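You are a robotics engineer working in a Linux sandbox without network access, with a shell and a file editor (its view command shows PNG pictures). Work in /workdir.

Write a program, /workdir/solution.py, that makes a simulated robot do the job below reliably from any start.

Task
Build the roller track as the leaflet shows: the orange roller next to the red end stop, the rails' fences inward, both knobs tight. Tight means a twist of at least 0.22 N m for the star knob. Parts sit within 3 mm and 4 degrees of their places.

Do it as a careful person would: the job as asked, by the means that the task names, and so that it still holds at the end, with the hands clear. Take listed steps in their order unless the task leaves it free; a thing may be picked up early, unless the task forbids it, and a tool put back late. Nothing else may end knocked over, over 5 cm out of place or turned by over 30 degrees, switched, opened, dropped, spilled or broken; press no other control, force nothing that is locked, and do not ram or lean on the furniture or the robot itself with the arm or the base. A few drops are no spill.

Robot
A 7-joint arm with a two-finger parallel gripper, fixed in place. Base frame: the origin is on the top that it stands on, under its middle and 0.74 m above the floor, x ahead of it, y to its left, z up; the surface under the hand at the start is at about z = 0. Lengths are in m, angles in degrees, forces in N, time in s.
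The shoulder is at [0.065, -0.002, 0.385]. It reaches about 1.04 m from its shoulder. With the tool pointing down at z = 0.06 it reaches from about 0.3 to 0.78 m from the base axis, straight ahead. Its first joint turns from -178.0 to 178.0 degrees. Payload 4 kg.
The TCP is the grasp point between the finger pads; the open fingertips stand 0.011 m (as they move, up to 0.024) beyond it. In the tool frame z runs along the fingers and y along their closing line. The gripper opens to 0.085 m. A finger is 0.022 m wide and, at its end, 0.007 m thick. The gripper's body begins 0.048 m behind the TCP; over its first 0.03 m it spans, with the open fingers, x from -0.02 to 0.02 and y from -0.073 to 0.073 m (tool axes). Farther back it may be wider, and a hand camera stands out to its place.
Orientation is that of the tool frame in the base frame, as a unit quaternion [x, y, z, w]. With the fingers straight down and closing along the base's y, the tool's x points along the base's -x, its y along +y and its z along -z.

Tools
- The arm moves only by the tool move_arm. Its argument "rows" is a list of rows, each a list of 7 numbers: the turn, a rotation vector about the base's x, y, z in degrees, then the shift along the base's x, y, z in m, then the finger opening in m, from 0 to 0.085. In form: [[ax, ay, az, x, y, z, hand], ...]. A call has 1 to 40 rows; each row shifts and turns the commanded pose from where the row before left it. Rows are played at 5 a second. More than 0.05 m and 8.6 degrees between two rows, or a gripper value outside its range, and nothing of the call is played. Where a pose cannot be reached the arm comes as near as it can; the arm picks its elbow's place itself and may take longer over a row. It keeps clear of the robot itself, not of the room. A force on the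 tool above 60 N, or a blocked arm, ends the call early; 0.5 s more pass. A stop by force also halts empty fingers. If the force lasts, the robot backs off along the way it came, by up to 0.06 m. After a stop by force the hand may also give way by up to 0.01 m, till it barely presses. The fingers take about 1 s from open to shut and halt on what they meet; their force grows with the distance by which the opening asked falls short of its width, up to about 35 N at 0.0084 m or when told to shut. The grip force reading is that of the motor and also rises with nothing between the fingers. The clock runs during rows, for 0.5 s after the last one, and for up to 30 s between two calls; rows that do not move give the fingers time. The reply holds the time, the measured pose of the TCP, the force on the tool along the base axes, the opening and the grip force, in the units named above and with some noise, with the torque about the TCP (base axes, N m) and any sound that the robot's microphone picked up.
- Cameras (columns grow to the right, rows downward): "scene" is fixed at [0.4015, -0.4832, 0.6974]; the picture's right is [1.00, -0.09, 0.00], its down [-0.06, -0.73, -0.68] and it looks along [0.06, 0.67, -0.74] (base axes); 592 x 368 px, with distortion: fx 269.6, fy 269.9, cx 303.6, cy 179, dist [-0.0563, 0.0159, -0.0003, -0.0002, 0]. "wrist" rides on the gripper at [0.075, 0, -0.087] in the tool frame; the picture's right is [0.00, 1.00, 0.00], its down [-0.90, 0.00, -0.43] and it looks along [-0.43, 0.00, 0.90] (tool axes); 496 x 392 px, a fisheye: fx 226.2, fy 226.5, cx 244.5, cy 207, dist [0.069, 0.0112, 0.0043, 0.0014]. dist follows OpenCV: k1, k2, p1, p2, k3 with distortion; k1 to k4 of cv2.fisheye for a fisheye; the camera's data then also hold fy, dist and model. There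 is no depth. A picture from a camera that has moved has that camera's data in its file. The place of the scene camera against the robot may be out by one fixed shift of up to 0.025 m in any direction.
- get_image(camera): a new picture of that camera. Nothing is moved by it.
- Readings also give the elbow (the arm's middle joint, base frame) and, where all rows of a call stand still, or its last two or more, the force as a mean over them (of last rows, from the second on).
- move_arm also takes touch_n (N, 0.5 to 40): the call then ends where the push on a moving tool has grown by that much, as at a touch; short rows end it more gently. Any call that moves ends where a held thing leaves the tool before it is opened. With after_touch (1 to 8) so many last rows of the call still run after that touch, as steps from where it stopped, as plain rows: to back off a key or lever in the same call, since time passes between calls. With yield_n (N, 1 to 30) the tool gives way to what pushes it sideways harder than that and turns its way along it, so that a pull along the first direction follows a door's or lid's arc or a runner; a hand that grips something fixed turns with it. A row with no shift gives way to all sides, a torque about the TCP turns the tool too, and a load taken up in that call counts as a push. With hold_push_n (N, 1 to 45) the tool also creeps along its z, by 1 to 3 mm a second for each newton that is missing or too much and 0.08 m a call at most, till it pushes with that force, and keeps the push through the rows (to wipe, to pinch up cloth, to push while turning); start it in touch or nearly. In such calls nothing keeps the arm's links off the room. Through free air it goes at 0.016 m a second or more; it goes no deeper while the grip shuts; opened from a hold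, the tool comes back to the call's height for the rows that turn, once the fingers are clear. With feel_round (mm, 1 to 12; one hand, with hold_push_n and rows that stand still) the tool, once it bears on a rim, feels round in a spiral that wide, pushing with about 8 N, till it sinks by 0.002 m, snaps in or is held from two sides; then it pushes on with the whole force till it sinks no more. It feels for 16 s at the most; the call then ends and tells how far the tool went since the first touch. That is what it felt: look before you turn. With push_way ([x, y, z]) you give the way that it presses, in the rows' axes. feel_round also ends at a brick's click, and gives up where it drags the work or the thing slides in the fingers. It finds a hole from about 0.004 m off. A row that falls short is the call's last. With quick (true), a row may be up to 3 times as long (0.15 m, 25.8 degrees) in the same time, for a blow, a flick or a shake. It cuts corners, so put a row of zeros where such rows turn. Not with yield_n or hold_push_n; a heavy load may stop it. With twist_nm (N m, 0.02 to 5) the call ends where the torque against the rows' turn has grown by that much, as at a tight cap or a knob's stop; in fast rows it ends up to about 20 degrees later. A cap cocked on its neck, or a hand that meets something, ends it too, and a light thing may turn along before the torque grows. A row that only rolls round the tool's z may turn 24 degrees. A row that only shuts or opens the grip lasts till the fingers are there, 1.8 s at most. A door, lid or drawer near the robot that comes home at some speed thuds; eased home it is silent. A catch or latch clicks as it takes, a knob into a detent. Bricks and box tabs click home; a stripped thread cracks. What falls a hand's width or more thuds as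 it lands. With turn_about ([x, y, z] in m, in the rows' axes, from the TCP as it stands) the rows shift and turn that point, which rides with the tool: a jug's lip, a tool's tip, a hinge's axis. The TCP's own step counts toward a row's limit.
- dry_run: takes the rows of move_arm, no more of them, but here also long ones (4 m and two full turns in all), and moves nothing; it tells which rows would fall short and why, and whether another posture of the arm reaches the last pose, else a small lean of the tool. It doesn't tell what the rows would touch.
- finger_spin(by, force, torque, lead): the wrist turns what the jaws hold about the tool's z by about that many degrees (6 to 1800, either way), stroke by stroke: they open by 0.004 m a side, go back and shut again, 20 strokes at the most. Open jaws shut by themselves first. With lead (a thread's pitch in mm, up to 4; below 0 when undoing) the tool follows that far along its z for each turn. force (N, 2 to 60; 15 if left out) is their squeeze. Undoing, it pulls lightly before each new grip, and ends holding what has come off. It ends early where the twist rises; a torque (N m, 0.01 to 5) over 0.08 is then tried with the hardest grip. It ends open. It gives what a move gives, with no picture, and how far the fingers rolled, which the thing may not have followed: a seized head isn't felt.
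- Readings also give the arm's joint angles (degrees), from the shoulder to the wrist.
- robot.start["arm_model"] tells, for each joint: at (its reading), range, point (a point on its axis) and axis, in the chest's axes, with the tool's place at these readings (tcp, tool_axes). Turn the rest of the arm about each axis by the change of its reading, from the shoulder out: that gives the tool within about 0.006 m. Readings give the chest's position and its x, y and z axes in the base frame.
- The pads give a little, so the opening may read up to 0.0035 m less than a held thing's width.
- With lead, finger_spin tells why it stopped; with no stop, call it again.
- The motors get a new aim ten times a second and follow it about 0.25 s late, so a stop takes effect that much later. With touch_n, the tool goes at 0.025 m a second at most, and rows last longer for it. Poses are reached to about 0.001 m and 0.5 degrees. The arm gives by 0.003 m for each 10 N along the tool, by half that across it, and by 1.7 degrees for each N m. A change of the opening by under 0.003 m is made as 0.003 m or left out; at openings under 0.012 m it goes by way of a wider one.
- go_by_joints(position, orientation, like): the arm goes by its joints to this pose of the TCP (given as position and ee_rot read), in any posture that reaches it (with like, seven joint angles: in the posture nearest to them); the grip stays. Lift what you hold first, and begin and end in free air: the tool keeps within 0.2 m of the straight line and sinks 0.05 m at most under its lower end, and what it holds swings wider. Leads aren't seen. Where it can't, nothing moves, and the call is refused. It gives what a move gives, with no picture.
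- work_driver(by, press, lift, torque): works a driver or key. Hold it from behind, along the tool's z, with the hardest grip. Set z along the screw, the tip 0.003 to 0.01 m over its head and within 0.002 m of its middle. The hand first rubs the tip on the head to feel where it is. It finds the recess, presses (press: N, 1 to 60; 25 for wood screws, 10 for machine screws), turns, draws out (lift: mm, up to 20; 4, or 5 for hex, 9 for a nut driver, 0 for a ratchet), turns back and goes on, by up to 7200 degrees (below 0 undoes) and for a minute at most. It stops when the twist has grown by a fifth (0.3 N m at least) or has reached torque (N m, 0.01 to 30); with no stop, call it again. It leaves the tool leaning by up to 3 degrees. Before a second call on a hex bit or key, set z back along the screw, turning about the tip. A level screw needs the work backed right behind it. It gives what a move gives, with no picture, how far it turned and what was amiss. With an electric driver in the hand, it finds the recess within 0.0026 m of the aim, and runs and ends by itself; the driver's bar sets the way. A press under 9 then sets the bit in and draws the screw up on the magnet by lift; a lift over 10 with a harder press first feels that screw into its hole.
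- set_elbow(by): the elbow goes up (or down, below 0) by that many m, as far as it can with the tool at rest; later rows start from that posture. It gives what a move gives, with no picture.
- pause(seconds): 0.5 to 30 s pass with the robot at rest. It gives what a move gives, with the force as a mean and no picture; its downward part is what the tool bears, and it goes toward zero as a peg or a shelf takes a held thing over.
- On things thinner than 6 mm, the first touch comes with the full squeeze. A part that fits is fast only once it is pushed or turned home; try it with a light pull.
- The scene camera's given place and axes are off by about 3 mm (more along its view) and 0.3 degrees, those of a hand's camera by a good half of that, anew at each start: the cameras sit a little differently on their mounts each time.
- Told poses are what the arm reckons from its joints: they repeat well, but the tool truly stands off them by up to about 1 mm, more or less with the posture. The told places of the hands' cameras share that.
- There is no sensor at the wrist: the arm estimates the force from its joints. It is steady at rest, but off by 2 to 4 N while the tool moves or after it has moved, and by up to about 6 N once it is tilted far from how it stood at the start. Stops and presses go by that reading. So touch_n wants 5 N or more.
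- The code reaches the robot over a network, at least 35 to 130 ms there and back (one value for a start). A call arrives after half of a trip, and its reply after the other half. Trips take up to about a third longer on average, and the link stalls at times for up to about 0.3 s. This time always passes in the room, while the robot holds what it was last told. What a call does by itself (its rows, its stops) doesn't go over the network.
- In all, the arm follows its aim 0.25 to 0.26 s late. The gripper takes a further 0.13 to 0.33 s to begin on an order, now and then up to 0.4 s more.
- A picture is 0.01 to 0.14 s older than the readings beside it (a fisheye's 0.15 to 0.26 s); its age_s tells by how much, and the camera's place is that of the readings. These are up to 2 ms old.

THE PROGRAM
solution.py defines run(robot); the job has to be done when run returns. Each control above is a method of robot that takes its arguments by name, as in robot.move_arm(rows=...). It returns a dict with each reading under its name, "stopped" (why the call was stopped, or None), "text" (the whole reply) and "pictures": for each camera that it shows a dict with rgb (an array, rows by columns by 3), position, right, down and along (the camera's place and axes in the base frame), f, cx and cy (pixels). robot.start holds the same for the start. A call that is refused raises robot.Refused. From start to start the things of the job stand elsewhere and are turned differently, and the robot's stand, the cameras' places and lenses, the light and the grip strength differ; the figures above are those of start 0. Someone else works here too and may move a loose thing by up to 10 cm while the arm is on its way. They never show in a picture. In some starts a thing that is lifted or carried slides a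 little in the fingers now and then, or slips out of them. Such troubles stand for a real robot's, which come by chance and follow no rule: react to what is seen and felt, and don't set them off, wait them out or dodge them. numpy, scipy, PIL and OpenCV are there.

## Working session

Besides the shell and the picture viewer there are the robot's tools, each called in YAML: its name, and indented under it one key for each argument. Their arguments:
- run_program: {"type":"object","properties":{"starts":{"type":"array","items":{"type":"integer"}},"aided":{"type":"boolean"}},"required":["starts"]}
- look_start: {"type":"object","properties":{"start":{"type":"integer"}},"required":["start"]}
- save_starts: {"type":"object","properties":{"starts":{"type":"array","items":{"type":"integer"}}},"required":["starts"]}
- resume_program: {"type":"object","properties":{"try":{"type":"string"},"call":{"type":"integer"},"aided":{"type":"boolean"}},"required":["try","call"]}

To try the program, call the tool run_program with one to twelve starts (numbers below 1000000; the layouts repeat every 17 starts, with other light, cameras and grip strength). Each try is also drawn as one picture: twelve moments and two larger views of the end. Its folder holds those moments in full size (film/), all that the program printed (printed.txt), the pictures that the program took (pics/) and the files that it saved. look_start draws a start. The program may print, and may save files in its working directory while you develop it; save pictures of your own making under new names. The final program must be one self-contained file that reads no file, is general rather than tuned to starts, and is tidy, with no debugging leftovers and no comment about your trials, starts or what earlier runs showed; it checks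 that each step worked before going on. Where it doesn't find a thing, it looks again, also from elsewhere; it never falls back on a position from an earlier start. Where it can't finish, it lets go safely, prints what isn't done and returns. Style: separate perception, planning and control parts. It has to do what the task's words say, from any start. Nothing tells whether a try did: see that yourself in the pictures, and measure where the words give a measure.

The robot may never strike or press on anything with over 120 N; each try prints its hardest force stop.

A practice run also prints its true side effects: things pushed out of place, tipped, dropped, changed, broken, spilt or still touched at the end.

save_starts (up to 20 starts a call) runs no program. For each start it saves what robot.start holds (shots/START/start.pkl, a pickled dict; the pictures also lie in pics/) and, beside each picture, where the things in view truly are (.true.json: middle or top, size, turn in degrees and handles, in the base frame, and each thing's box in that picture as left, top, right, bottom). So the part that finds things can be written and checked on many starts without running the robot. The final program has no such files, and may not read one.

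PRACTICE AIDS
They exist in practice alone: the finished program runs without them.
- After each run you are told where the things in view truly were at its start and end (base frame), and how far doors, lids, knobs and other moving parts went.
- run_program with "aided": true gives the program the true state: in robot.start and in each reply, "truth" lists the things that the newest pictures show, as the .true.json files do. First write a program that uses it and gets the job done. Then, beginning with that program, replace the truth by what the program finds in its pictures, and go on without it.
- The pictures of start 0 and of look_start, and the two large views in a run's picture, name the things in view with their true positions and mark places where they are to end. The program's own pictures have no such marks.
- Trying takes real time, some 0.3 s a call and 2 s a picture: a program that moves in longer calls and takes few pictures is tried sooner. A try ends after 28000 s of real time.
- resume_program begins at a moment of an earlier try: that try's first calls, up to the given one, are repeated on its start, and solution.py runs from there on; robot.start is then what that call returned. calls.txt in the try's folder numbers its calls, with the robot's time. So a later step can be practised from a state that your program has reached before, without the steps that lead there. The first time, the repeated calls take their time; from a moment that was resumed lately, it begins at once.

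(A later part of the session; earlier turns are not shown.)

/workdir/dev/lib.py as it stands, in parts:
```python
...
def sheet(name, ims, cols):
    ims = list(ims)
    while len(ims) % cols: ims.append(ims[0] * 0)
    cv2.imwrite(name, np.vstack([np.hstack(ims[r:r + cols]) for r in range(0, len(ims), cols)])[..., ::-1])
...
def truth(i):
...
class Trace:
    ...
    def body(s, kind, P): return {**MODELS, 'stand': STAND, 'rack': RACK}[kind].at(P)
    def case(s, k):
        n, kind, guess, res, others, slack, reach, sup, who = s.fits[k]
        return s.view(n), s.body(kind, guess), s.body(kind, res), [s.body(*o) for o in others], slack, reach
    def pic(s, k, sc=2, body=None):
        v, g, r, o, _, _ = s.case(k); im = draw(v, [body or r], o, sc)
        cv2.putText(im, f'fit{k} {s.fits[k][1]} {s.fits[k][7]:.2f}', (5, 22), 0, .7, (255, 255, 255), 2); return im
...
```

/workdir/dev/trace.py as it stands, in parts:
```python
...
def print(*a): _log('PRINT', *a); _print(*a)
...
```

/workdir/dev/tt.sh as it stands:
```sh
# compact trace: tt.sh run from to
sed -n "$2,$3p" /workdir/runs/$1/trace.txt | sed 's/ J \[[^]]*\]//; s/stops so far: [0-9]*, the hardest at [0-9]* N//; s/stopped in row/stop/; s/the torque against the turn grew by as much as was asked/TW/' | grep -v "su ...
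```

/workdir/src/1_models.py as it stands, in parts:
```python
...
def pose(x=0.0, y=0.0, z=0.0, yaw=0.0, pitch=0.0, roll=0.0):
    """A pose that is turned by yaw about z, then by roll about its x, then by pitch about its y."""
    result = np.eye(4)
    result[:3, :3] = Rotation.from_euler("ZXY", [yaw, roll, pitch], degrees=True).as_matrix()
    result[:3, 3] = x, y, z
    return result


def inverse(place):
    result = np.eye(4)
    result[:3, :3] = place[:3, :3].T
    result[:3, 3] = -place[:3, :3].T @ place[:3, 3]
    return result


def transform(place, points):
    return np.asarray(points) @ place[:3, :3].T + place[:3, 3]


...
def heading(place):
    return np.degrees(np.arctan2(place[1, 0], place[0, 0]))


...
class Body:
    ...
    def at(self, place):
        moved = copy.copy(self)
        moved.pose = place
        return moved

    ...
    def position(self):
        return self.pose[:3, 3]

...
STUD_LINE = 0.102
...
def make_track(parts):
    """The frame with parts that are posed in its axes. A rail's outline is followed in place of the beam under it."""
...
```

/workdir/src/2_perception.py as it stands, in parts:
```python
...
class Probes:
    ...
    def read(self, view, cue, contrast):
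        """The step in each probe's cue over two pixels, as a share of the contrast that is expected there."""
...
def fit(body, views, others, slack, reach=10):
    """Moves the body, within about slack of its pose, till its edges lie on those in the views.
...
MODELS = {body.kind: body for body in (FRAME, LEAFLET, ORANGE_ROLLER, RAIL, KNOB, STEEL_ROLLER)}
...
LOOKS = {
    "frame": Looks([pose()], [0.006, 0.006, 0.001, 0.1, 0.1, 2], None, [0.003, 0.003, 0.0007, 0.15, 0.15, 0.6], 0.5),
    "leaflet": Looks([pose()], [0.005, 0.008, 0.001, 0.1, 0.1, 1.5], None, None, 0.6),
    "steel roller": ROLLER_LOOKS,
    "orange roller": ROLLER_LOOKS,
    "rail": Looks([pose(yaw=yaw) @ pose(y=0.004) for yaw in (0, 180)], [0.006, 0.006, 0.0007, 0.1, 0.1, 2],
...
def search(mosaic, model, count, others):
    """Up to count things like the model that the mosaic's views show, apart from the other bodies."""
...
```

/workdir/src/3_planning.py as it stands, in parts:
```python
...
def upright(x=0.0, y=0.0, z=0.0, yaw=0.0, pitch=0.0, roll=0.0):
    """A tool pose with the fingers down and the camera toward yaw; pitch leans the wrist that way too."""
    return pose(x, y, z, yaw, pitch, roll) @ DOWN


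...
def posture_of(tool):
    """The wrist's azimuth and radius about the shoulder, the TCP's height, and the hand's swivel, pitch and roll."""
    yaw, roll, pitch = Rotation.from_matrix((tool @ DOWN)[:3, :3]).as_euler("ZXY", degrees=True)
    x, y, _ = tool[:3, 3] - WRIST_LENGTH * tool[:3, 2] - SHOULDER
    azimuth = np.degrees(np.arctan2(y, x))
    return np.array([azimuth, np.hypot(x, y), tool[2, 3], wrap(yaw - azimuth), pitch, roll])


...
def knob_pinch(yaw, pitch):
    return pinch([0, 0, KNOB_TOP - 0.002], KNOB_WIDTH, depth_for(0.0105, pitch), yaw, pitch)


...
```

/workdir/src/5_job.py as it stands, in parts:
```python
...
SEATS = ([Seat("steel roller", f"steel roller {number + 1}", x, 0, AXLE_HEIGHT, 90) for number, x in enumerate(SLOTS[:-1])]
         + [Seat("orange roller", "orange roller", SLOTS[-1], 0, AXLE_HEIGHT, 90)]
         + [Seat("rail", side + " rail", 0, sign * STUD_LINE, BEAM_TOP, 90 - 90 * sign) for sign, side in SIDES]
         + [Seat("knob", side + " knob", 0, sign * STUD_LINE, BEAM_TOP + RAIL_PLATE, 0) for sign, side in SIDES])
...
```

```bash
cd /workdir && grep -n "PRINT" runs/017_start209/trace.txt; n=$(grep -n "knob s" runs/017_start209/trace.txt | head -1 | cut -d: -f1); sh dev/tt.sh 017_start209 $n $((n+45)) 260
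```

```text
210:PRINT Setback: the right knob does not go into its seat
262:PRINT Setback: the right knob does not go into its seat
314:PRINT Setback: the right knob does not go into its seat
589:PRINT Setback: the knob does not get tight
663:PRINT Setback: the fingers did not shut on the knob
681:PRINT Setback: the fingers did not shut on the knob
685:PRINT Not done: right knob not tight, left knob not fitted
    fit82 v38 confirm.refit knob s0.95 n103 moved [-1.45 -0.45 -0.61 -0.    0.   -0.85] at [ 391.2 -347.7   -0.7] -20.7
#156 234.0 take.follow 2  [0.4092, -0.3552, 0.0838] y-20.5 p20.9 r-0.4 F [-0.9, -0.6, 0.3] T [-0.09, -0.03, -0.12] g 0.05 0.0 miss [ 0.4 -0.6  0.1 -0.3  0.  -0. ]
    fit83 v39 confirm.refit knob s0.96 n102 moved [-0.71 -0.56 -0.55  0.01  0.01 -0.14] at [ 390.3 -348.    -1.2] -20.8
#159 237.1 take.feel_to 1 ['touch_n'] [0.3957, -0.3501, 0.0496] y-20.6 p21.1 r-0.1 F [0.4, -0.8, -0.5] T [0.01, 0.17, -0.16] g 0.05 0.0 miss [-0.6  0.4 -0.7 -0.1  0.   0.2]
#160 238.6 take.set_opening 1  [0.3955, -0.3499, 0.0504] y-20.6 p21.1 r-0.2 F [-0.4, -0.4, 0.3] T [-0.04, 0.01, -0.17] g 0.0325 41.9 miss [-0.8  0.6  0.1 -0.2  0.   0.2]
#161 239.8 take.follow 3  [0.3951, -0.3492, 0.0961] y-20.6 p21.1 r-0.2 F [0.8, -0.8, -0.6] T [0.11, 0.22, -0.18] g 0.0325 41.7 miss [-0.4  0.7  0.7  0.   0.   0. ]
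#162 246.0 aim.travel.follow 27  [0.1804, 0.1049, 0.1276] y70.7 p21.1 r-0.1 F [-0.5, -1.5, 0.6] T [0.27, -0.08, 0.05] g 0.0325 41.7 miss [ 0.1 -1.5 -0.6 -0.1 -0.1  0.1]
    fit84 v40 aim.fit_held knob s0.92 n65 moved [-0.33  0.19  0.51 -0.03  0.06 -0.  ] at [178.  100.3  76.6] 70.7
    fit85 v40 aim.fit_held knob s0.92 n65 moved [-0.29  0.19  0.62 -0.03  0.36  0.01] at [178.  100.4  76.7] 70.7
    fit86 v40 aim.locate_frame frame s0.74 n278 moved [-4.9  -1.19  0.68  0.07  0.06 -0.06] at [279.1 105.7   0.7] -90.3
#165 248.4 put.start_knob.follow 1  [0.1787, 0.1112, 0.1191] y72.2 p21.1 r-0.2 F [0.5, -0.5, 0.6] T [0.08, 0.06, -0.08] g 0.0325 41.4 miss [-0.7  0.5 -0.6 -0.2 -0.  -0. ]
#166 249.6 put.start_knob.feel_to 1 ['touch_n'] [0.179, 0.1105, 0.1131] y72.1 p21.0 r-0.1 F [-1.1, -0.8, 3.5] T [0.12, -0.05, -0.1] g 0.0325 42.3 stop 1: touch miss [-0.4 -0.2  5.9 -0.1  0.  -0.1]
#167 266.6 put.start_knob 3 ['feel_round', 'hold_push_n'] [0.1761, 0.1099, 0.1131] y72.7 p21.2 r-0.0 F [4.8, -2.5, 6.5] T [-0.09, 0.31, -0.17] g 0.0325 41.9 the tool went since the first touch: [-0.0029, -0.0006, 0.0] miss [-2.9 -0.6  0.  -0.1  0.1  0.6]
#168 267.4 put.follow 1  [0.1791, 0.1123, 0.1293] y71.7 p20.7 r-0.1 F [0.2, -1.6, -0.2] T [0.11, 0.11, -0.05] g 0.0325 41.8 miss [-0.3  1.6 -1.4  0.2 -0.1 -0.5]
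#169 268.6 aim.travel.follow 3  [0.1791, 0.111, 0.1288] y72.4 p20.9 r0.1 F [1.0, -1.7, -0.3] T [0.2, 0.13, -0.14] g 0.0325 41.6 miss [-0.3  0.3  0.1  0.1  0.2  0.1]
    fit87 v41 aim.fit_held knob s0.86 n65 moved [ 0.12 -0.01  0.12  0.01  0.06  0.  ] at [176.7 106.6  77.8] 72.3
    fit88 v41 aim.fit_held knob s0.88 n65 moved [ 0.07 -0.01  0.17 -0.    0.32 -0.01] at [176.7 106.6  77.8] 72.3
    fit89 v41 aim.locate_frame frame s0.63 n261 moved [-0.41 -1.1   0.64  0.01  0.02  0.26] at [278.  106.1   0.6] -90.1
#172 270.9 put.start_knob.follow 1  [0.1787, 0.11, 0.1196] y72.3 p20.9 r0.1 F [1.9, 1.4, 1.4] T [-0.12, 0.28, -0.02] g 0.0325 41.9 miss [ 0.5 -0.4 -0.3  0.   0.2 -0.2]
#173 272.1 put.start_knob.feel_to 1 ['touch_n'] [0.1778, 0.1111, 0.1132] y72.3 p20.9 r-0.3 F [1.2, -0.2, 2.0] T [0.07, 0.25, -0.11] g 0.0325 42.1 stop 1: touch miss [-0.4  0.7  5.8 -0.1 -0.2 -0.1]
#174 289.2 put.start_knob 3 ['feel_round', 'hold_push_n'] [0.1834, 0.1088, 0.1132] y72.4 p20.7 r-0.6 F [2.4, -0.8, 9.9] T [0.25, -0.17, -0.13] g 0.0325 41.7 the tool went since the first touch: [0.0049, -0.0018, 0.0001] miss [ 5.6 -2.3 -0.   0.1 -0.3  0.1]
#175 289.9 put.follow 1  [0.1767, 0.1091, 0.1294] y72.5 p20.7 r0.0 F [0.8, -1.4, -0.1] T [0.12, 0.08, -0.19] g 0.0325 41.8 miss [-1.5 -1.3 -1.5  0.2  0.1  0.1]
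#176 291.2 aim.travel.follow 3  [0.1782, 0.1115, 0.1288] y72.5 p20.9 r0.1 F [0.6, -1.3, 1.1] T [0.19, 0.0, -0.14] g 0.0325 41.6 miss [ 0.   1.1 -0.1 -0.   0.2  0.1]
    fit90 v42 aim.fit_held knob s0.86 n65 moved [ 0.08  0.01  0.08 -0.01  0.02 -0.  ] at [176.1 107.2  77.9] 72.5
    fit91 v42 aim.fit_held knob s0.86 n65 moved [ 0.11  0.01  0.12 -0.    0.11  0.01] at [176.1 107.2  77.9] 72.5
    fit92 v42 aim.locate_frame frame s0.66 n261 moved [0.3  0.3  0.66 0.02 0.   0.03] at [278.3 105.8   0.7] -90.0
#179 293.6 put.start_knob.follow 1  [0.1784, 0.1099, 0.1195] y72.6 p21.1 r0.2 F [0.7, -0.4, 2.0] T [0.2, -0.01, -0.11] g 0.0325 41.5 miss [ 0.1 -0.1 -0.2 -0.3  0.3  0.3]
#180 294.8 put.start_knob.feel_to 1 ['touch_n'] [0.1787, 0.11, 0.1131] y72.0 p20.9 r-0.2 F [2.1, -0.7, 2.2] T [0.17, 0.1, -0.25] g 0.0325 41.5 stop 1: touch miss [ 0.4 -0.   5.9 -0.2 -0.2 -0.3]
#181 311.9 put.start_knob 3 ['feel_round', 'hold_push_n'] [0.1849, 0.1094, 0.1133] y72.0 p20.6 r-0.1 F [0.6, 3.0, 9.4] T [0.0, 0.27, -0.05] g 0.0325 42.0 the tool went since the first touch: [0.0064, -0.0008, 0.0001] miss [ 6.2 -0.6  0.2  0.3 -0.  -0. ]
#182 312.6 put.follow 1  [0.1782, 0.1077, 0.1293] y72.4 p20.7 r-0.1 F [1.8, -1.2, -0.5] T [0.09, 0.24, -0.08] g 0.0325 41.4 miss [-0.1 -2.3 -1.4  0.1 -0.2  0.1]
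PRINT Setback: the right knob does not go into its seat
#183 319.7 let_go.travel.follow 28  [0.3969, -0.3485, 0.0949] y-20.5 p21.1 r0.0 F [0.7, -1.2, 0.0] T [0.14, 0.01, -0.18] g 0.0325 41.6 miss [ 2.3  1.3 -0.6  0.3  0.1  0.1]
#184 322.1 let_go.feel_to 2 ['touch_n'] [0.396, -0.3487, 0.0505] y-20.5 p21.1 r0.0 F [-1.7, 1.5, 4.5] T [-0.12, -0.09, -0.13] g 0.0325 41.9 miss [-0.9 -0.2  2.   0.   0.   0. ]
#185 324.4 let_go.set_opening 1  [0.3955, -0.3498, 0.0504] y-20.5 p21.1 r0.0 F [-1.0, 0.7, 0.2] T [-0.16, -0.19, -0.13] g 0.0471 0.1 miss [-1.4 -1.3  1.9  0.   0.   0. ]
#186 325.3 let_go 2  [0.3941, -0.3501, 0.1213] y-20.5 p20.9 r-0.0 F [0.1, 0.3, -3.8] T [0.02, 0.27, 0.02] g 0.0471 0.0 miss [-1.4 -0.3  0.9 -0.1 -0.1  0. ]
```

View /workdir/runs/017_start209/film.png

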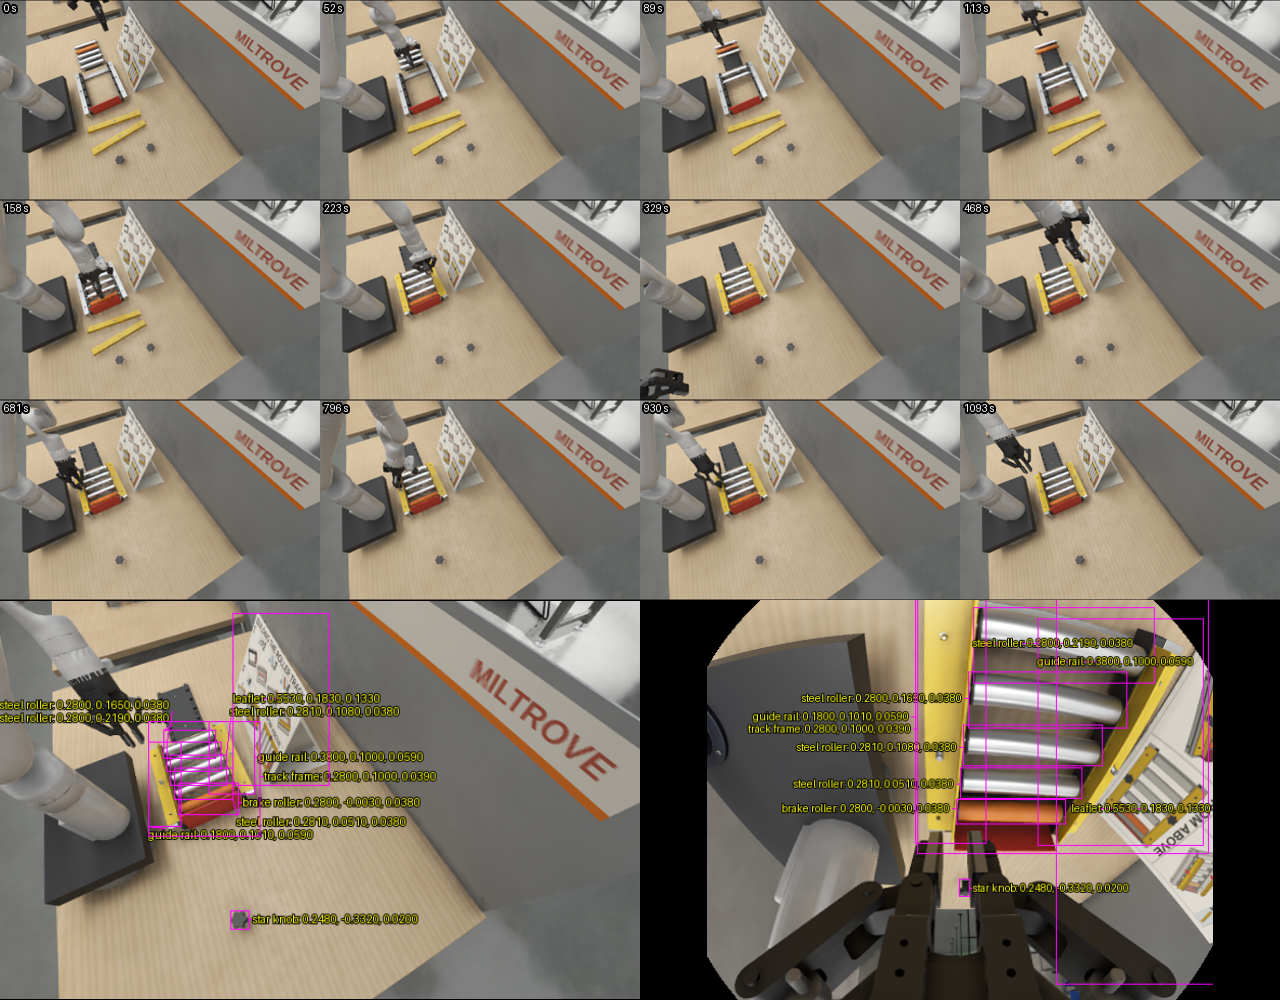

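```bash
cd /workdir && cat >> dev/lib.py <<'EOF'
def full_track(nrail=2, nroll=5, knobs=0):
    S=SEATS[:nroll]+SEATS[5:5+nrail]+SEATS[7:7+knobs]
    return make_track([MODELS[s.kind].at(pose(s.x,s.y,s.z,s.yaw)) for s in S])
EOF
cat > dev/w5.py <<'EOF'
exec(open('dev/lib.py').read())
t=Trace('017_start209'); v,g,r,o,sl,re=t.case(86)
a=t.pic(86,2,full_track().at(r.pose)); f=fit(full_track().at(pose(.279,.1005,0,-90)),[v],o,[.0003,.0003,.0007,.15,.15,.6],3); print(f.support,f.body.position)
sheet('m1.png',[a,t.pic(86,2,f.body)],2)
EOF
python3 dev/w5.py
```

```text
0.6285714285714286 [0.28 0.1  0.  ]
```

View /workdir/m1.png

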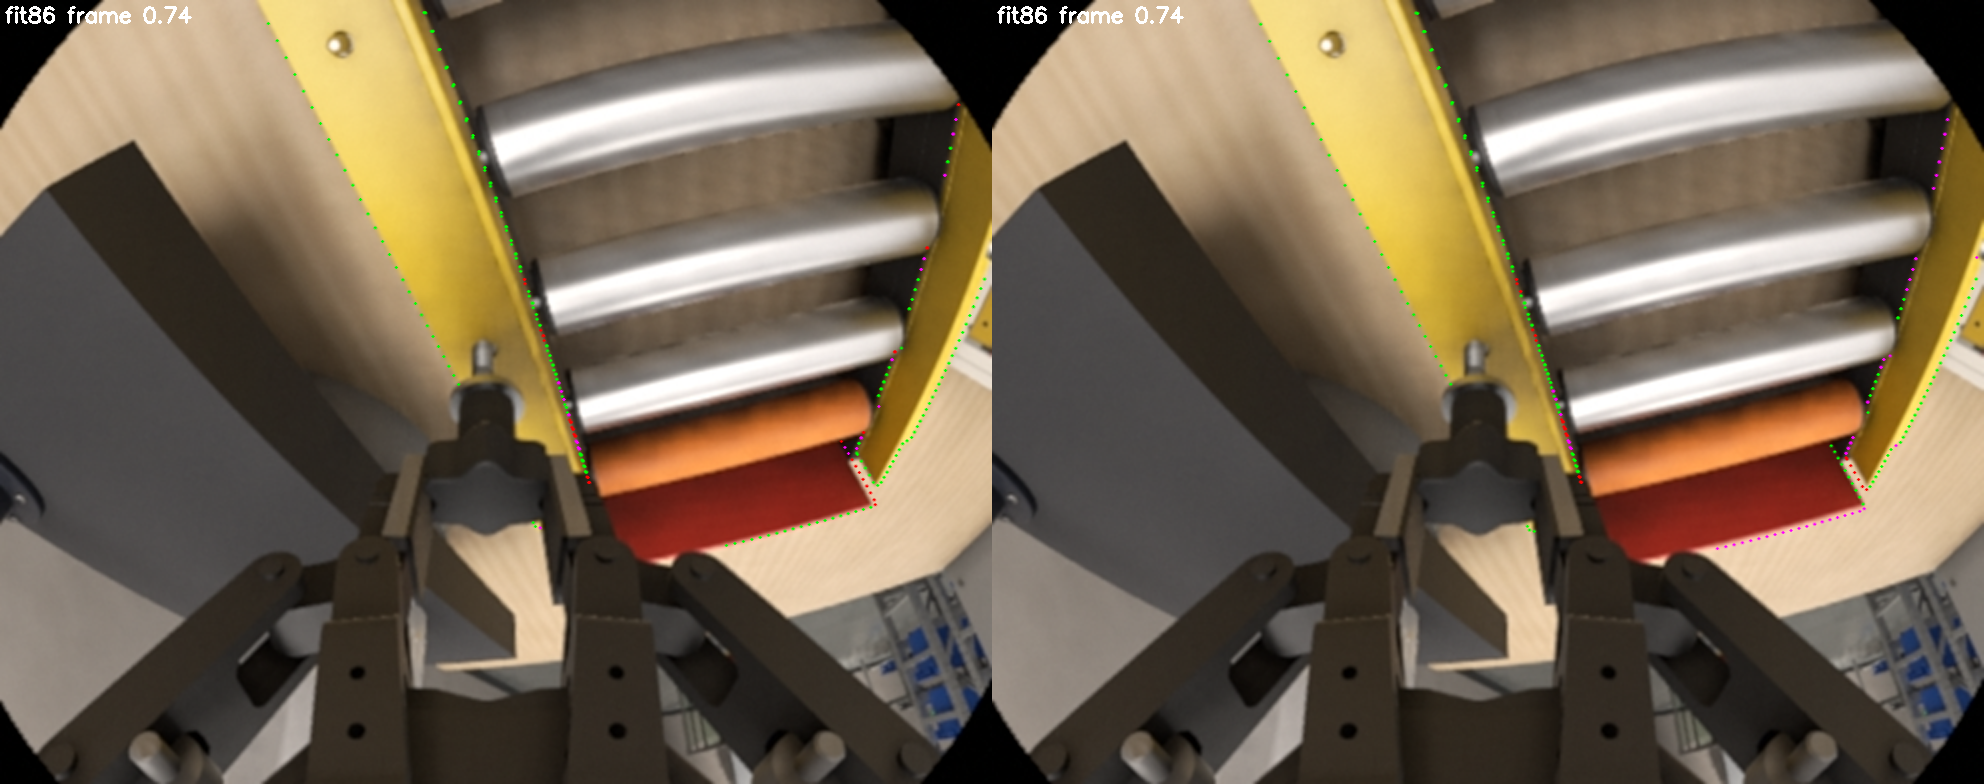

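```bash
cd /workdir && cat > dev/w6.py <<'EOF'
exec(open('dev/lib.py').read())
import re
def cases():
  for run in sorted(glob.glob('runs/01[5-7]_*')):
    L=open(run+'/trace.txt').read().split('\n'); t=None; held=fr=None; nk=0
    for i,l in enumerate(L):
        m=re.match(r'\s+fit(\d+) v\d+ (\S+) (\w+)',l)
        if m and 'fit_held' in m.group(2) and m.group(3)=='knob' and (held is None or int(m.group(1))>held+1): held=int(m.group(1))
        if m and m.group(2)=='aim.locate_frame': fr=int(m.group(1))
        if 'start_knob 9' in l:
            # felt: mean of the first strokes' ends is poor; use the later strokes' centres
            cs=[]
            for q in L[i+1:]:
                if 'start_knob' in q or 'PRINT' in q and 'tight' not in q: break
                if 'stroke.set_opening' in q or 'stroke.turn' in q:
                    p=np.array(eval(re.search(r'\[-?0\.\d+, -?0\.\d+, 0\.\d+\]',q).group(0))); y,pi,ro=map(float,re.search(r' y(-?[\d.]+) p(-?[\d.]+) r(-?[\d.]+)',q).groups())
                    cs.append((upright(*p,y,pi,ro)@inverse(knob_pinch(0,round(pi))))[:2,3])
            if len(cs)>8:
                t=t or Trace(run[5:]); yield run,t,held,fr,np.mean(cs[4:],axis=0),nk
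            nk+=1
def variant(name,nk):
    parts=[MODELS[s.kind].at(pose(s.x,s.y,s.z,s.yaw)) for s in SEATS[:7]]
    b=make_track(parts)
    for s in b.solids:
        if name!='now' and s.material=='steel' and abs(abs(s.place[1,3])-STUD_LINE)<1e-3: s.traced='all'
        if 'hole' in name and s.material=='hole': s.traced='all'
        if 'cap' in name and (s.material=='dark' and isinstance(s,Rod) or s.material=='orange'): s.traced='all'
    return b
if __name__=='__main__':
  R={}
  for run,t,held,fr,felt,nk in cases():
    v,g,r,o,sl,reach=t.case(fr); o=[b for b in o if b.kind in('stand','leaflet','knob')]; T=truth(int(run.split('start')[1])); x,y,a=T['frame'][0]
    out=[]
    for name in ('now','stud','studhole','studholecap'):
        e=[]
        for d in (-.003,.003):
            guess=pose(g.position[0],g.position[1],0,heading(g.pose))@pose(d)
            f=fit(variant(name,nk).at(guess),[v],o,LOOKS['frame'].settled)
            studs=transform(f.body.pose,[[0,s*STUD_LINE,.055] for s in (-1,1)])[:,:2]; st=studs[np.linalg.norm(studs-felt,axis=1).argmin()]
            e.append((st-felt)@f.body.pose[:2,:2]*1000); R.setdefault(name,[]).append(np.r_[e[-1],f.support])
        out.append('%s %s %.2f'%(name,np.round(np.ravel(e),1),f.support))
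    print(run[5:],'p%2d'%posture_of(v.tool)[4],*out,flush=True)
  for k,v in R.items(): v=np.array(v); print(k,'mean',v.mean(0),'sd',v.std(0),'max',np.abs(v[:,:2]).max(0),'min s',v[:,2].min())
EOF
time python3 dev/w6.py
```

```text
015_start103 p11 now [-3.9  1.8 -3.5  1.8] 0.71 stud [-1.8  1.8 -1.5  1.8] 0.62 studhole [-1.1  1.9 -0.8  1.8] 0.59 studholecap [-0.8  1.9 -0.7  1.9] 0.57
015_start103 p 0 now [1.2 0.3 1.3 0.3] 0.88 stud [1.1 0.3 1.2 0.4] 0.82 studhole [1.1 0.3 1.1 0.3] 0.79 studholecap [0.8 0.2 0.9 0.2] 0.69
015_start104 p 0 now [-1.2 -0.  -0.6 -0.1] 0.81 stud [-1.2 -0.1 -0.7 -0.1] 0.78 studhole [-1.3 -0.  -0.8 -0. ] 0.74 studholecap [-0.8 -0.1 -0.7 -0.1] 0.68
015_start104 p 0 now [-1.8 -0.8  1.1 -0.8] 0.86 stud [ 1.1 -0.8  1.2 -0.8] 0.83 studhole [ 1.1 -0.8  1.1 -0.8] 0.81 studholecap [ 1.  -0.9  1.  -0.9] 0.75
015_start105 p 2 now [-3.1  0.4 -2.1  0.4] 0.79 stud [-1.4  0.3 -0.9  0.3] 0.70 studhole [-1.7  0.3 -1.2  0.3] 0.64 studholecap [-0.1  0.3  0.2  0.3] 0.56
015_start108 p12 now [1.2 1.2 1.3 1.2] 0.92 stud [0.8 1.2 0.9 1.2] 0.89 studhole [0.7 1.2 0.8 1.2] 0.82 studholecap [1.  1.4 1.  1.4] 0.66
015_start108 p 0 now [ 0.3 -0.3  0.3 -0.3] 0.93 stud [ 0.2 -0.3  0.2 -0.3] 0.88 studhole [ 0.2 -0.3  0.2 -0.3] 0.81 studholecap [ 0.2 -0.3  0.2 -0.3] 0.80
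015_start109 p11 now [-2.6  0.5 -2.3  0.5] 0.75 stud [-0.7  0.4 -0.7  0.4] 0.76 studhole [-0.7  0.4 -0.6  0.4] 0.74 studholecap [-0.5  0.4 -0.4  0.4] 0.57
015_start109 p 0 now [ 0.1 -0.4  0.2 -0.4] 0.83 stud [ 0.3 -0.4  0.4 -0.4] 0.78 studhole [ 0.3 -0.4  0.3 -0.4] 0.76 studholecap [ 0.1 -0.5  0.1 -0.5] 0.74
015_start110 p 0 now [-4.9  0.7 -0.4  0.6] 0.76 stud [-1.1  0.8 -0.8  0.7] 0.71 studhole [-1.5  0.8 -0.9  0.8] 0.68 studholecap [-1.5  0.9 -1.2  0.9] 0.63
015_start110 p 0 now [-3.7  0.9  0.5  0.8] 0.79 stud [0.6 0.8 0.7 0.8] 0.77 studhole [0.5 0.7 0.6 0.8] 0.71 studholecap [-0.4  0.8 -0.3  0.7] 0.64
015_start111 p 5 now [-4.4 -0.4 -3.8 -0.4] 0.73 stud [-3.2 -0.4 -2.3 -0.3] 0.64 studhole [-2.3 -0.3 -2.4 -0.3] 0.62 studholecap [-0.9 -0.3 -0.8 -0.3] 0.50
015_start111 p 0 now [0.6 2.1 0.7 2.1] 0.75 stud [0.6 2.  0.7 2.1] 0.71 studhole [0.4 2.  0.5 2. ] 0.65 studholecap [-0.4  1.9 -0.3  1.9] 0.60
015_start112 p 0 now [-1.5 -0.2 -0.9 -0.1] 0.82 stud [-1.4 -0.1 -1.2 -0.1] 0.77 studhole [-1.8 -0.  -1.7 -0. ] 0.70 studholecap [-1.  -0.1 -1.  -0. ] 0.65
015_start112 p 0 now [ 0.1 -1.2  0.2 -1.1] 0.85 stud [ 0.3 -1.2  0.4 -1.1] 0.82 studhole [-0.1 -1.2 -0.  -1.2] 0.74 studholecap [ 0.1 -1.1  0.1 -1.1] 0.68
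015_start113 p12 now [-4.2  0.2 -3.8  0.2] 0.66 stud [-2.1  0.1 -2.2  0.1] 0.60 studhole [-1.8  0.2 -1.4  0.1] 0.58 studholecap [-1.4  0.3 -1.3  0.2] 0.45
015_start113 p 0 now [-7.3  0.9 -0.3  0.9] 0.94 stud [-0.3  0.8 -0.3  0.9] 0.91 studhole [-0.7  0.8 -0.6  0.8] 0.82 studholecap [-1.2  0.7 -1.   0.6] 0.75
015_start115 p 0 now [-4.3 -0.2 -4.1 -0.2] 0.81 stud [-4.  -0.2 -3.7 -0.2] 0.74 studhole [-3.2 -0.2 -3.  -0.2] 0.70 studholecap [-1.9 -0.  -1.6  0. ] 0.65
015_start115 p 0 now [ 0.4 -0.4  0.9 -0.4] 0.92 stud [ 0.8 -0.4  1.  -0.4] 0.89 studhole [ 0.6 -0.4  0.7 -0.4] 0.86 studholecap [ 0.3 -0.5  0.4 -0.5] 0.74
015_start116 p 0 now [0.1 0.1 0.3 0.1] 0.90 stud [-0.6  0.1 -0.2  0.1] 0.85 studhole [-0.3  0.1 -0.2  0.1] 0.79 studholecap [-0.4  0.2 -0.3  0.2] 0.70
015_start116 p 0 now [-0.  -0.9  4.  -0.9] 0.85 stud [ 0.1 -0.9  0.2 -0.9] 0.94 studhole [ 0.2 -0.9  0.2 -0.9] 0.91 studholecap [ 0.1 -0.9  0.1 -0.9] 0.82
016_start208 p 0 now [-3.2  2.  -1.2  2. ] 0.89 stud [-1.3  2.  -1.3  2. ] 0.84 studhole [-1.4  2.  -1.4  2. ] 0.82 studholecap [-1.2  2.  -1.1  2. ] 0.72
016_start216 p11 now [-2.   0.3 -1.4  0.3] 0.86 stud [-1.2  0.2 -1.   0.2] 0.84 studhole [-1.   0.3 -0.9  0.3] 0.81 studholecap [-0.6  0.3 -0.5  0.3] 0.70
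016_start216 p 0 now [-4.4 -1.1  0.8 -1. ] 0.87 stud [ 0.9 -1.1  1.  -1.1] 0.84 studhole [ 0.9 -1.1  0.9 -1. ] 0.83 studholecap [ 0.8 -1.1  0.9 -1.1] 0.76
017_start204 p 0 now [-0.9  0.6 -0.6  0.6] 0.82 stud [-1.4  0.6 -1.1  0.6] 0.79 studhole [-0.9  0.7 -0.8  0.7] 0.73 studholecap [-0.7  0.6 -0.7  0.6] 0.71
017_start204 p 0 now [-1.1 -1.  -1.  -0.9] 0.91 stud [-1.  -1.  -1.  -0.9] 0.81 studhole [-1.3 -1.  -1.2 -1. ] 0.77 studholecap [-1.2 -1.  -1.1 -1. ] 0.71
017_start205 p11 now [-3.6  1.2 -3.1  1.2] 0.82 stud [-2.2  1.3 -2.1  1.3] 0.76 studhole [-2.2  1.3 -2.   1.3] 0.70 studholecap [-1.3  1.4 -1.3  1.4] 0.63
017_start205 p 0 now [-1.2 -0.6 -1.1 -0.6] 0.91 stud [-1.1 -0.6 -1.  -0.6] 0.86 studhole [-1.4 -0.6 -1.3 -0.6] 0.80 studholecap [-1.3 -0.6 -1.3 -0.6] 0.75
017_start206 p 0 now [-0.5 -0.1 -0.3 -0.1] 0.79 stud [-0.6 -0.1 -0.5 -0.1] 0.76 studhole [-0.7 -0.  -0.6 -0. ] 0.73 studholecap [-0.6 -0.1 -0.5 -0.1] 0.72
017_start206 p 0 now [-0.9 -1.4  3.9 -1.4] 0.76 stud [-0.9 -1.4 -0.8 -1.4] 0.78 studhole [-0.8 -1.3 -0.7 -1.3] 0.72 studholecap [-0.6 -1.3 -0.5 -1.3] 0.63
017_start207 p 2 now [-2.8  0.1 -1.1  0.2] 0.85 stud [-1.3  0.2 -1.2  0.2] 0.81 studhole [-1.4  0.2 -1.7  0.2] 0.79 studholecap [-0.7  0.2 -0.7  0.2] 0.73
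017_start207 p 0 now [-4.9 -1.3 -0.2 -1.3] 0.95 stud [-0.  -1.3  0.1 -1.3] 0.90 studhole [ 0.  -1.3  0.1 -1.3] 0.86 studholecap [ 0.1 -1.3  0.2 -1.3] 0.80
017_start209 p21 now [15.  -8.8 16.  -8.7] 0.57 stud [15.1 -8.8 17.5 -8.8] 0.57 studhole [15.5 -8.8 22.4 -8.6] 0.55 studholecap [22.6 -8.4 22.9 -8.5] 0.41
017_start210 p12 now [-0.1  1.2  0.   1.2] 0.90 stud [-0.1  1.3 -0.1  1.3] 0.86 studhole [-0.4  1.3 -0.3  1.3] 0.79 studholecap [-0.2  1.5 -0.1  1.5] 0.58
017_start210 p 0 now [ 0.1 -1.   0.2 -1. ] 0.92 stud [ 0.  -1.   0.1 -1. ] 0.87 studhole [ 0.1 -1.   0.2 -1. ] 0.82 studholecap [ 0.1 -1.   0.1 -1. ] 0.80
017_start211 p12 now [-3.2  1.1 -3.   1.2] 0.62 stud [-1.   1.2 -0.8  1.2] 0.57 studhole [-0.6  1.2 -0.5  1.2] 0.57 studholecap [0.  1.1 0.1 1.1] 0.46
017_start211 p 0 now [-6.5  1.7  2.2  1.7] 0.91 stud [2.  1.7 2.1 1.7] 0.86 studhole [1.1 1.5 1.4 1.5] 0.78 studholecap [0.7 1.5 0.9 1.5] 0.76
017_start212 p 0 now [-3.3  0.7 -0.4  0.7] 0.86 stud [-1.   0.8 -0.7  0.8] 0.78 studhole [-1.2  0.8 -1.1  0.8] 0.73 studholecap [-0.9  0.8 -0.7  0.8] 0.66
017_start212 p 0 now [-0.6 -0.6  4.1 -0.6] 0.80 stud [-0.5 -0.6 -0.4 -0.6] 0.83 studhole [-0.5 -0.5 -0.4 -0.5] 0.81 studholecap [-0.4 -0.5 -0.3 -0.5] 0.77
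017_start213 p 5 now [-3.1 -0.1 -2.4 -0. ] 0.92 stud [-2.  -0.  -1.9 -0. ] 0.86 studhole [-2.   0.  -1.9  0. ] 0.86 studholecap [-1.3  0.1 -1.2  0.1] 0.67
017_start213 p 0 now [-0.8 -1.1 -0.7 -1.1] 0.94 stud [-0.7 -1.2 -0.6 -1.1] 0.89 studhole [-0.8 -1.2 -0.7 -1.2] 0.85 studholecap [-0.8 -1.2 -0.8 -1.1] 0.80
017_start214 p 0 now [-1.8  1.4 -1.4  1.5] 0.78 stud [-1.2  1.5 -0.8  1.6] 0.73 studhole [-1.5  1.4 -1.4  1.5] 0.70 studholecap [-0.9  1.6 -0.9  1.6] 0.65
017_start214 p 0 now [-0.8 -0.7 -0.8 -0.7] 0.96 stud [-0.7 -0.7 -0.7 -0.7] 0.89 studhole [-0.8 -0.7 -0.8 -0.7] 0.88 studholecap [-0.9 -0.8 -0.9 -0.8] 0.80
017_start215 p12 now [-1.3  1.1 -0.7  1.1] 0.70 stud [-1.1  1.1 -1.1  1.1] 0.64 studhole [-1.2  1.1 -1.1  1.1] 0.64 studholecap [-1.   1.2 -1.   1.2] 0.47
017_start215 p 0 now [ 0.6 -1.2  0.7 -1.2] 0.76 stud [ 0.5 -1.2  0.6 -1.2] 0.76 studhole [ 0.7 -1.2  0.7 -1.1] 0.74 studholecap [ 0.6 -1.2  0.6 -1.2] 0.67
017_start225 p27 now [-3.5  0.2 -2.3  0.2] 0.71 stud [-2.2  0.2 -1.9  0.2] 0.65 studhole [-1.9  0.3 -1.7  0.3] 0.64 studholecap [-0.4  0.3 -0.3  0.4] 0.62
017_start225 p 0 now [-3.2 -0.8 -0.7 -0.8] 0.87 stud [-0.5 -0.8  0.1 -0.8] 0.82 studhole [-0.7 -0.8  0.  -0.8] 0.77 studholecap [-0.2 -0.8 -0.  -0.8] 0.69
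now mean [-0.88 -0.08  0.82] sd [3.18 1.58 0.09] max [16.01  8.79] min s 0.5686274509803921
stud mean [-0.22 -0.07  0.79] sd [2.68 1.59 0.09] max [17.46  8.81] min s 0.5434782608695652
studhole mean [-0.2  -0.06  0.75] sd [3.04 1.57 0.09] max [22.45  8.77] min s 0.5032894736842105
studholecap mean [ 0.09 -0.05  0.67] sd [3.41 1.55 0.1 ] max [22.88  8.46] min s 0.4125
real	3m6.269s
user	3m39.154s
sys	0m0.920s
```

```bash
cd /workdir && sh dev/tt.sh 017_start209 318 368 250 | grep -v "take\.\|confirm\|fit_held" | tail -32 | cut -c1-230; grep -h "start_knob 9" runs/01[67]*/trace.txt | sed 's/.*hold_push_n.\] //; s/ y.* p/ p/; s/ r.*//' | awk '{print $3,$4}' | tr '\n' ' '
```

```text
#284 584.1 let_go 2  [0.3982, -0.3486, 0.1208] y-21.5 p20.6 r0.2 F [0.2, -1.3, -0.1] T [0.19, 0.07, -0.19] g 0.0471 0.1 miss [1.  0.4 0.4 0.  0.  0. ]
    stock 13.6s [('leaflet', 0.456, 0.19, 0.001, -4), ('knob', 0.249, -0.331, -0.0, 38), ('knob', 0.394, -0.346, -0.0, -21), ('frame', 0.281, 0.102, 0.003, -90), ('steel roller', 0.281, 0.222, 0.041, 0), ('steel roller', 0.281, 0.
#300 627.7 approach.travel.follow 34  [0.4343, -0.3618, 0.1446] y-21.0 p20.9 r-0.3 F [0.4, -0.3, 0.8] T [0.03, 0.09, -0.16] g 0.05 0.0 miss [ 1.5 -0.2 -0.2 -0.2  0.  -0.1]
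#309 642.9 aim.travel.follow 27  [0.1823, 0.1074, 0.1307] y70.7 p21.3 r-0.1 F [0.3, -1.3, -1.2] T [0.14, 0.1, 0.0] g 0.0325 41.7 miss [ 1.3 -1.4 -0.6 -0.1  0.   0.1]
    fit169 v70 aim.locate_frame frame s0.69 n266 moved [-3.13 -1.58  0.4   0.04  0.1  -0.05] at [279.2 104.9   0.4] -90.2
#312 645.2 put.start_knob.follow 1  [0.1794, 0.11, 0.1186] y71.8 p21.3 r-0.2 F [0.3, -0.6, 1.1] T [-0.05, 0.03, -0.03] g 0.0325 41.6 miss [-0.3 -0.2 -0.5 -0.2 -0.2 -0.2]
#313 646.4 put.start_knob.feel_to 1 ['touch_n'] [0.1796, 0.1105, 0.1126] y72.2 p21.2 r-0.1 F [0.9, -0.3, 1.4] T [0.11, 0.19, -0.1] g 0.0325 42.2 stop 1: touch miss [-0.1  0.3  6.  -0.  -0.1  0.2]
#314 663.5 put.start_knob 3 ['feel_round', 'hold_push_n'] [0.1769, 0.1098, 0.1125] y71.2 p21.2 r-0.1 F [2.7, -2.7, 7.2] T [-0.17, 0.24, -0.3] g 0.0325 42.1 the tool went since the first touch: [-0.0028, -0.0004, 0.0] miss [-2.7 -0
#315 664.2 put.follow 1  [0.1794, 0.1126, 0.1288] y72.8 p21.0 r0.3 F [0.4, -0.3, 0.0] T [0.09, -0.01, -0.12] g 0.0325 41.6 miss [-0.3  2.4 -1.3  0.3  0.2  0.8]
#316 665.4 aim.travel.follow 3  [0.1798, 0.1102, 0.1278] y72.0 p21.1 r0.1 F [2.4, 1.0, 0.1] T [-0.19, 0.34, -0.22] g 0.0325 42.0 miss [ 0.1  0.  -0.3  0.1  0.1  0. ]
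    fit172 v71 aim.locate_frame frame s0.58 n255 moved [-2.53 -0.45  1.04  0.1   0.03 -0.37] at [278.7 107.5   1. ] -90.6
#319 667.8 put.start_knob.follow 1  [0.1791, 0.1133, 0.1196] y72.9 p21.0 r-0.3 F [0.5, 0.3, -0.9] T [-0.01, -0.06, -0.08] g 0.0325 41.4 miss [-0.1 -0.2 -0.2 -0.1 -0.3 -0.1]
#320 669.0 put.start_knob.feel_to 1 ['touch_n'] [0.1795, 0.1138, 0.1127] y72.9 p21.1 r-0.4 F [1.7, -0.2, 0.6] T [0.08, 0.09, -0.17] g 0.0325 41.8 stop 1: touch miss [ 0.3  0.3  5.4 -0.2 -0.4 -0.2]
#321 681.5 put.start_knob 3 ['feel_round', 'hold_push_n'] [0.1825, 0.1184, 0.0987] y73.4 p20.5 r0.1 F [-0.8, -1.6, 1.5] T [0.19, -0.11, 0.02] g 0.0325 42.1 the tool went since the first touch: [0.0027, 0.0047, -0.0138] stop 3: it 
#322 683.8 put.start_knob 9 ['hold_push_n'] [0.187, 0.1148, 0.0987] y13.3 p20.5 r-0.0 F [0.9, 2.6, 1.8] T [-0.18, 0.03, -0.03] g 0.0325 41.7 miss [ 1.7  0.7 -0.  -0.1  0.  -0.1]
#323 686.1 release.set_opening 1  [0.1863, 0.1139, 0.0988] y13.3 p20.5 r0.1 F [-0.9, 0.6, -2.0] T [-0.11, 0.03, -0.08] g 0.0492 0.0 miss [-0.7 -0.9  0.1  0.1  0.  -0. ]
#324 686.9 release.follow 1  [0.1974, 0.1164, 0.1348] y13.3 p20.3 r0.0 F [-0.5, -0.3, -0.4] T [0.09, 0.16, -0.07] g 0.0492 0.1 miss [-2.6 -0.6 -1.5  0.  -0.2 -0. ]
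#325 690.8 tighten.travel.follow 16  [0.1895, 0.1371, 0.1452] y73.2 p25.2 r0.2 F [0.5, -1.0, -0.2] T [0.0, 0.05, -0.13] g 0.0492 0.1 miss [-0.  -0.3 -0.2 -0.2  0.3 -0.1]
#326 693.0 tighten.tighten.feel_to 1 ['touch_n'] [0.1842, 0.1208, 0.1096] y73.1 p25.5 r-0.2 F [1.0, 0.0, 1.8] T [0.07, 0.09, -0.1] g 0.0492 0.2 miss [-0.4 -0.5  0.4 -0.5  0.  -0.2]
#327 694.8 tighten.stroke.set_opening 1  [0.1841, 0.1211, 0.1097] y73.2 p25.1 r-0.3 F [0.6, 0.6, 2.6] T [0.03, 0.0, -0.02] g 0.0325 41.7 miss [-0.5 -0.2  0.5 -0.2 -0.2 -0.1]
#328 696.5 tighten.stroke.turn 6 ['quick', 'twist_nm'] [0.1901, 0.1121, 0.1097] y-17.1 p24.9 r-0.5 F [0.8, 1.5, 1.8] T [-0.09, -0.16, 0.06] g 0.0325 41.5 miss [ 1.9  0.3  0.5 -0.4  0.1 -0.1]
#329 697.7 tighten.tighten.set_opening 1  [0.1893, 0.1124, 0.1096] y-17.1 p24.9 r-0.5 F [-0.2, 1.3, 0.2] T [-0.06, -0.07, 0.03] g 0.0492 0.1 miss [ 1.1  0.6  0.4 -0.4  0.1 -0.1]
#330 700.0 tighten.tighten.follow 8 ['quick'] [0.1811, 0.1221, 0.109] y103.2 p25.1 r-0.3 F [-0.3, -1.3, -0.4] T [0.17, -0.08, -0.02] g 0.0492 0.0 miss [ 0.4 -0.6  0.1 -0.1 -0.2  0.2]
#331 701.4 tighten.stroke.set_opening 1  [0.181, 0.1223, 0.1091] y103.1 p24.9 r-0.4 F [0.4, -0.3, 0.8] T [0.05, 0.0, -0.1] g 0.0325 41.7 miss [-0.1  0.2  0.1  0.2 -0.  -0.2]
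#332 703.6 tighten.stroke.turn 8 ['quick', 'twist_nm'] [0.19, 0.1139, 0.109] y-17.4 p24.9 r-0.1 F [0.0, -0.8, -0.6] T [0.15, 0.17, -0.21] g 0.0325 41.8 miss [ 1.4  1.2  0.1 -0.  -0.1 -0.4]
#333 704.8 tighten.tighten.set_opening 1  [0.1897, 0.1129, 0.1091] y-17.4 p24.9 r-0.1 F [0.0, 0.1, 0.2] T [-0.05, 0.06, -0.18] g 0.0492 0.0 miss [ 1.1  0.2  0.2 -0.  -0.1 -0.4]
#334 706.9 tighten.tighten.follow 8 ['quick'] [0.1808, 0.1247, 0.1086] y103.1 p24.8 r0.1 F [2.3, 0.2, -1.4] T [-0.17, 0.24, -0.15] g 0.0492 0.1 miss [-0.6  0.5  0.1  0.1  0.2  0.1]
0.1055] p-0.1 0.1071] p11.5 0.105] p-0.4 0.1039] p0.1 0.1043] p0.6 0.106] p11.9 0.1045] p-0.3 0.1048] p0.1 0.1048] p-0.1 0.1047] p3.2 0.1048] p0.1 0.0987] p20.5 0.1063] p11.9 0.1052] p0.2 0.106] p11.7 0.1045] p-0.4 0.1046] p-0.0 0.1045] p-0.0 0.1067] p5.7 0.105] p-0.5 0.1052] p0.3 0.1087] p-0.7 0.1057] p12.1 0.1042] p0.1 0.1076] p27.1 0.1048] p-0.1 
```

```bash
cd /workdir && cat > dev/w7.py <<'EOF'
import re,glob,sys,numpy as np
out={'knob':[],'knobtop':[],'rail':[],'railtop':[],'roller':[]}
for f in sorted(glob.glob(f'/workdir/runs/{sys.argv[1]}*/trace.txt')):
    for l in open(f):
        if not l.startswith('#') or 'put.' not in l: continue
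        z=float(re.search(r'\[-?0\.\d+, -?0\.\d+, (0\.\d+)\]',l).group(1))*1000
        if 'feel_to' in l:
            m=float(re.search(r'miss \[([^\]]*)\]',l).group(1).split()[2])
            if 'start_knob' in l: g=z-m-float(sys.argv[2]); (z-g>9.5) and out['knobtop'].append(z-g)
            elif 'lay_rail' in l: out['rail' if m<3 else 'railtop'].append(m-1)
            else: out['roller'].append(m-1)
        if 'start_knob 9' in l: out['knob'].append(z-g)
for k,v in out.items(): print(k,len(v),np.sort(v).round(1).tolist() if len(v)<40 else np.percentile(v,[0,5,25,50,75,95,100]).round(1))
EOF
python3 dev/w7.py 01[67] 6.5; grep -n "PRINT" runs/017_start225/trace.txt runs/017_start212/trace.txt
```

```text
knob 26 [-2.1, 5.0, 5.4, 5.4, 5.4, 5.7, 5.8, 6.0, 6.0, 6.2, 6.2, 6.2, 6.2, 6.3, 6.4, 6.4, 6.5, 6.5, 6.6, 6.6, 6.8, 6.8, 6.8, 7.1, 7.2, 7.6]
knobtop 23 [11.8, 11.8, 11.9, 12.1, 12.1, 12.3, 12.4, 12.4, 12.4, 12.4, 12.4, 12.4, 12.5, 12.8, 12.8, 12.9, 13.1, 13.2, 13.2, 13.2, 13.3, 13.5, 13.6]
rail 26 [-0.3, -0.2, -0.1, 0.0, 0.2, 0.2, 0.3, 0.3, 0.4, 0.4, 0.4, 0.5, 0.5, 0.5, 0.6, 0.6, 0.7, 0.7, 0.8, 0.8, 0.8, 0.9, 0.9, 0.9, 1.2, 1.7]
railtop 5 [2.2, 2.4, 2.9, 16.9, 17.3]
roller 71 [-0.9 -0.7 -0.4  0.   0.2  1.8  3.4]
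runs/017_start225/trace.txt:79:PRINT Setback: the hand can't get at the steel roller
runs/017_start225/trace.txt:169:PRINT Setback: the rail slipped out of the fingers
runs/017_start225/trace.txt:222:PRINT Setback: the left rail does not go into its seat
runs/017_start225/trace.txt:438:PRINT The roller track is built.
runs/017_start212/trace.txt:79:PRINT Setback: the hand can't get at the steel roller
runs/017_start212/trace.txt:92:PRINT Setback: the hand can't get at the steel roller
runs/017_start212/trace.txt:105:PRINT Setback: the hand can't get at the steel roller
runs/017_start212/trace.txt:118:PRINT Setback: the hand can't get at the steel roller
runs/017_start212/trace.txt:131:PRINT Setback: the hand can't get at the steel roller
runs/017_start212/trace.txt:197:PRINT Setback: the hand can't get at the rail
runs/017_start212/trace.txt:428:PRINT The roller track is built.
```

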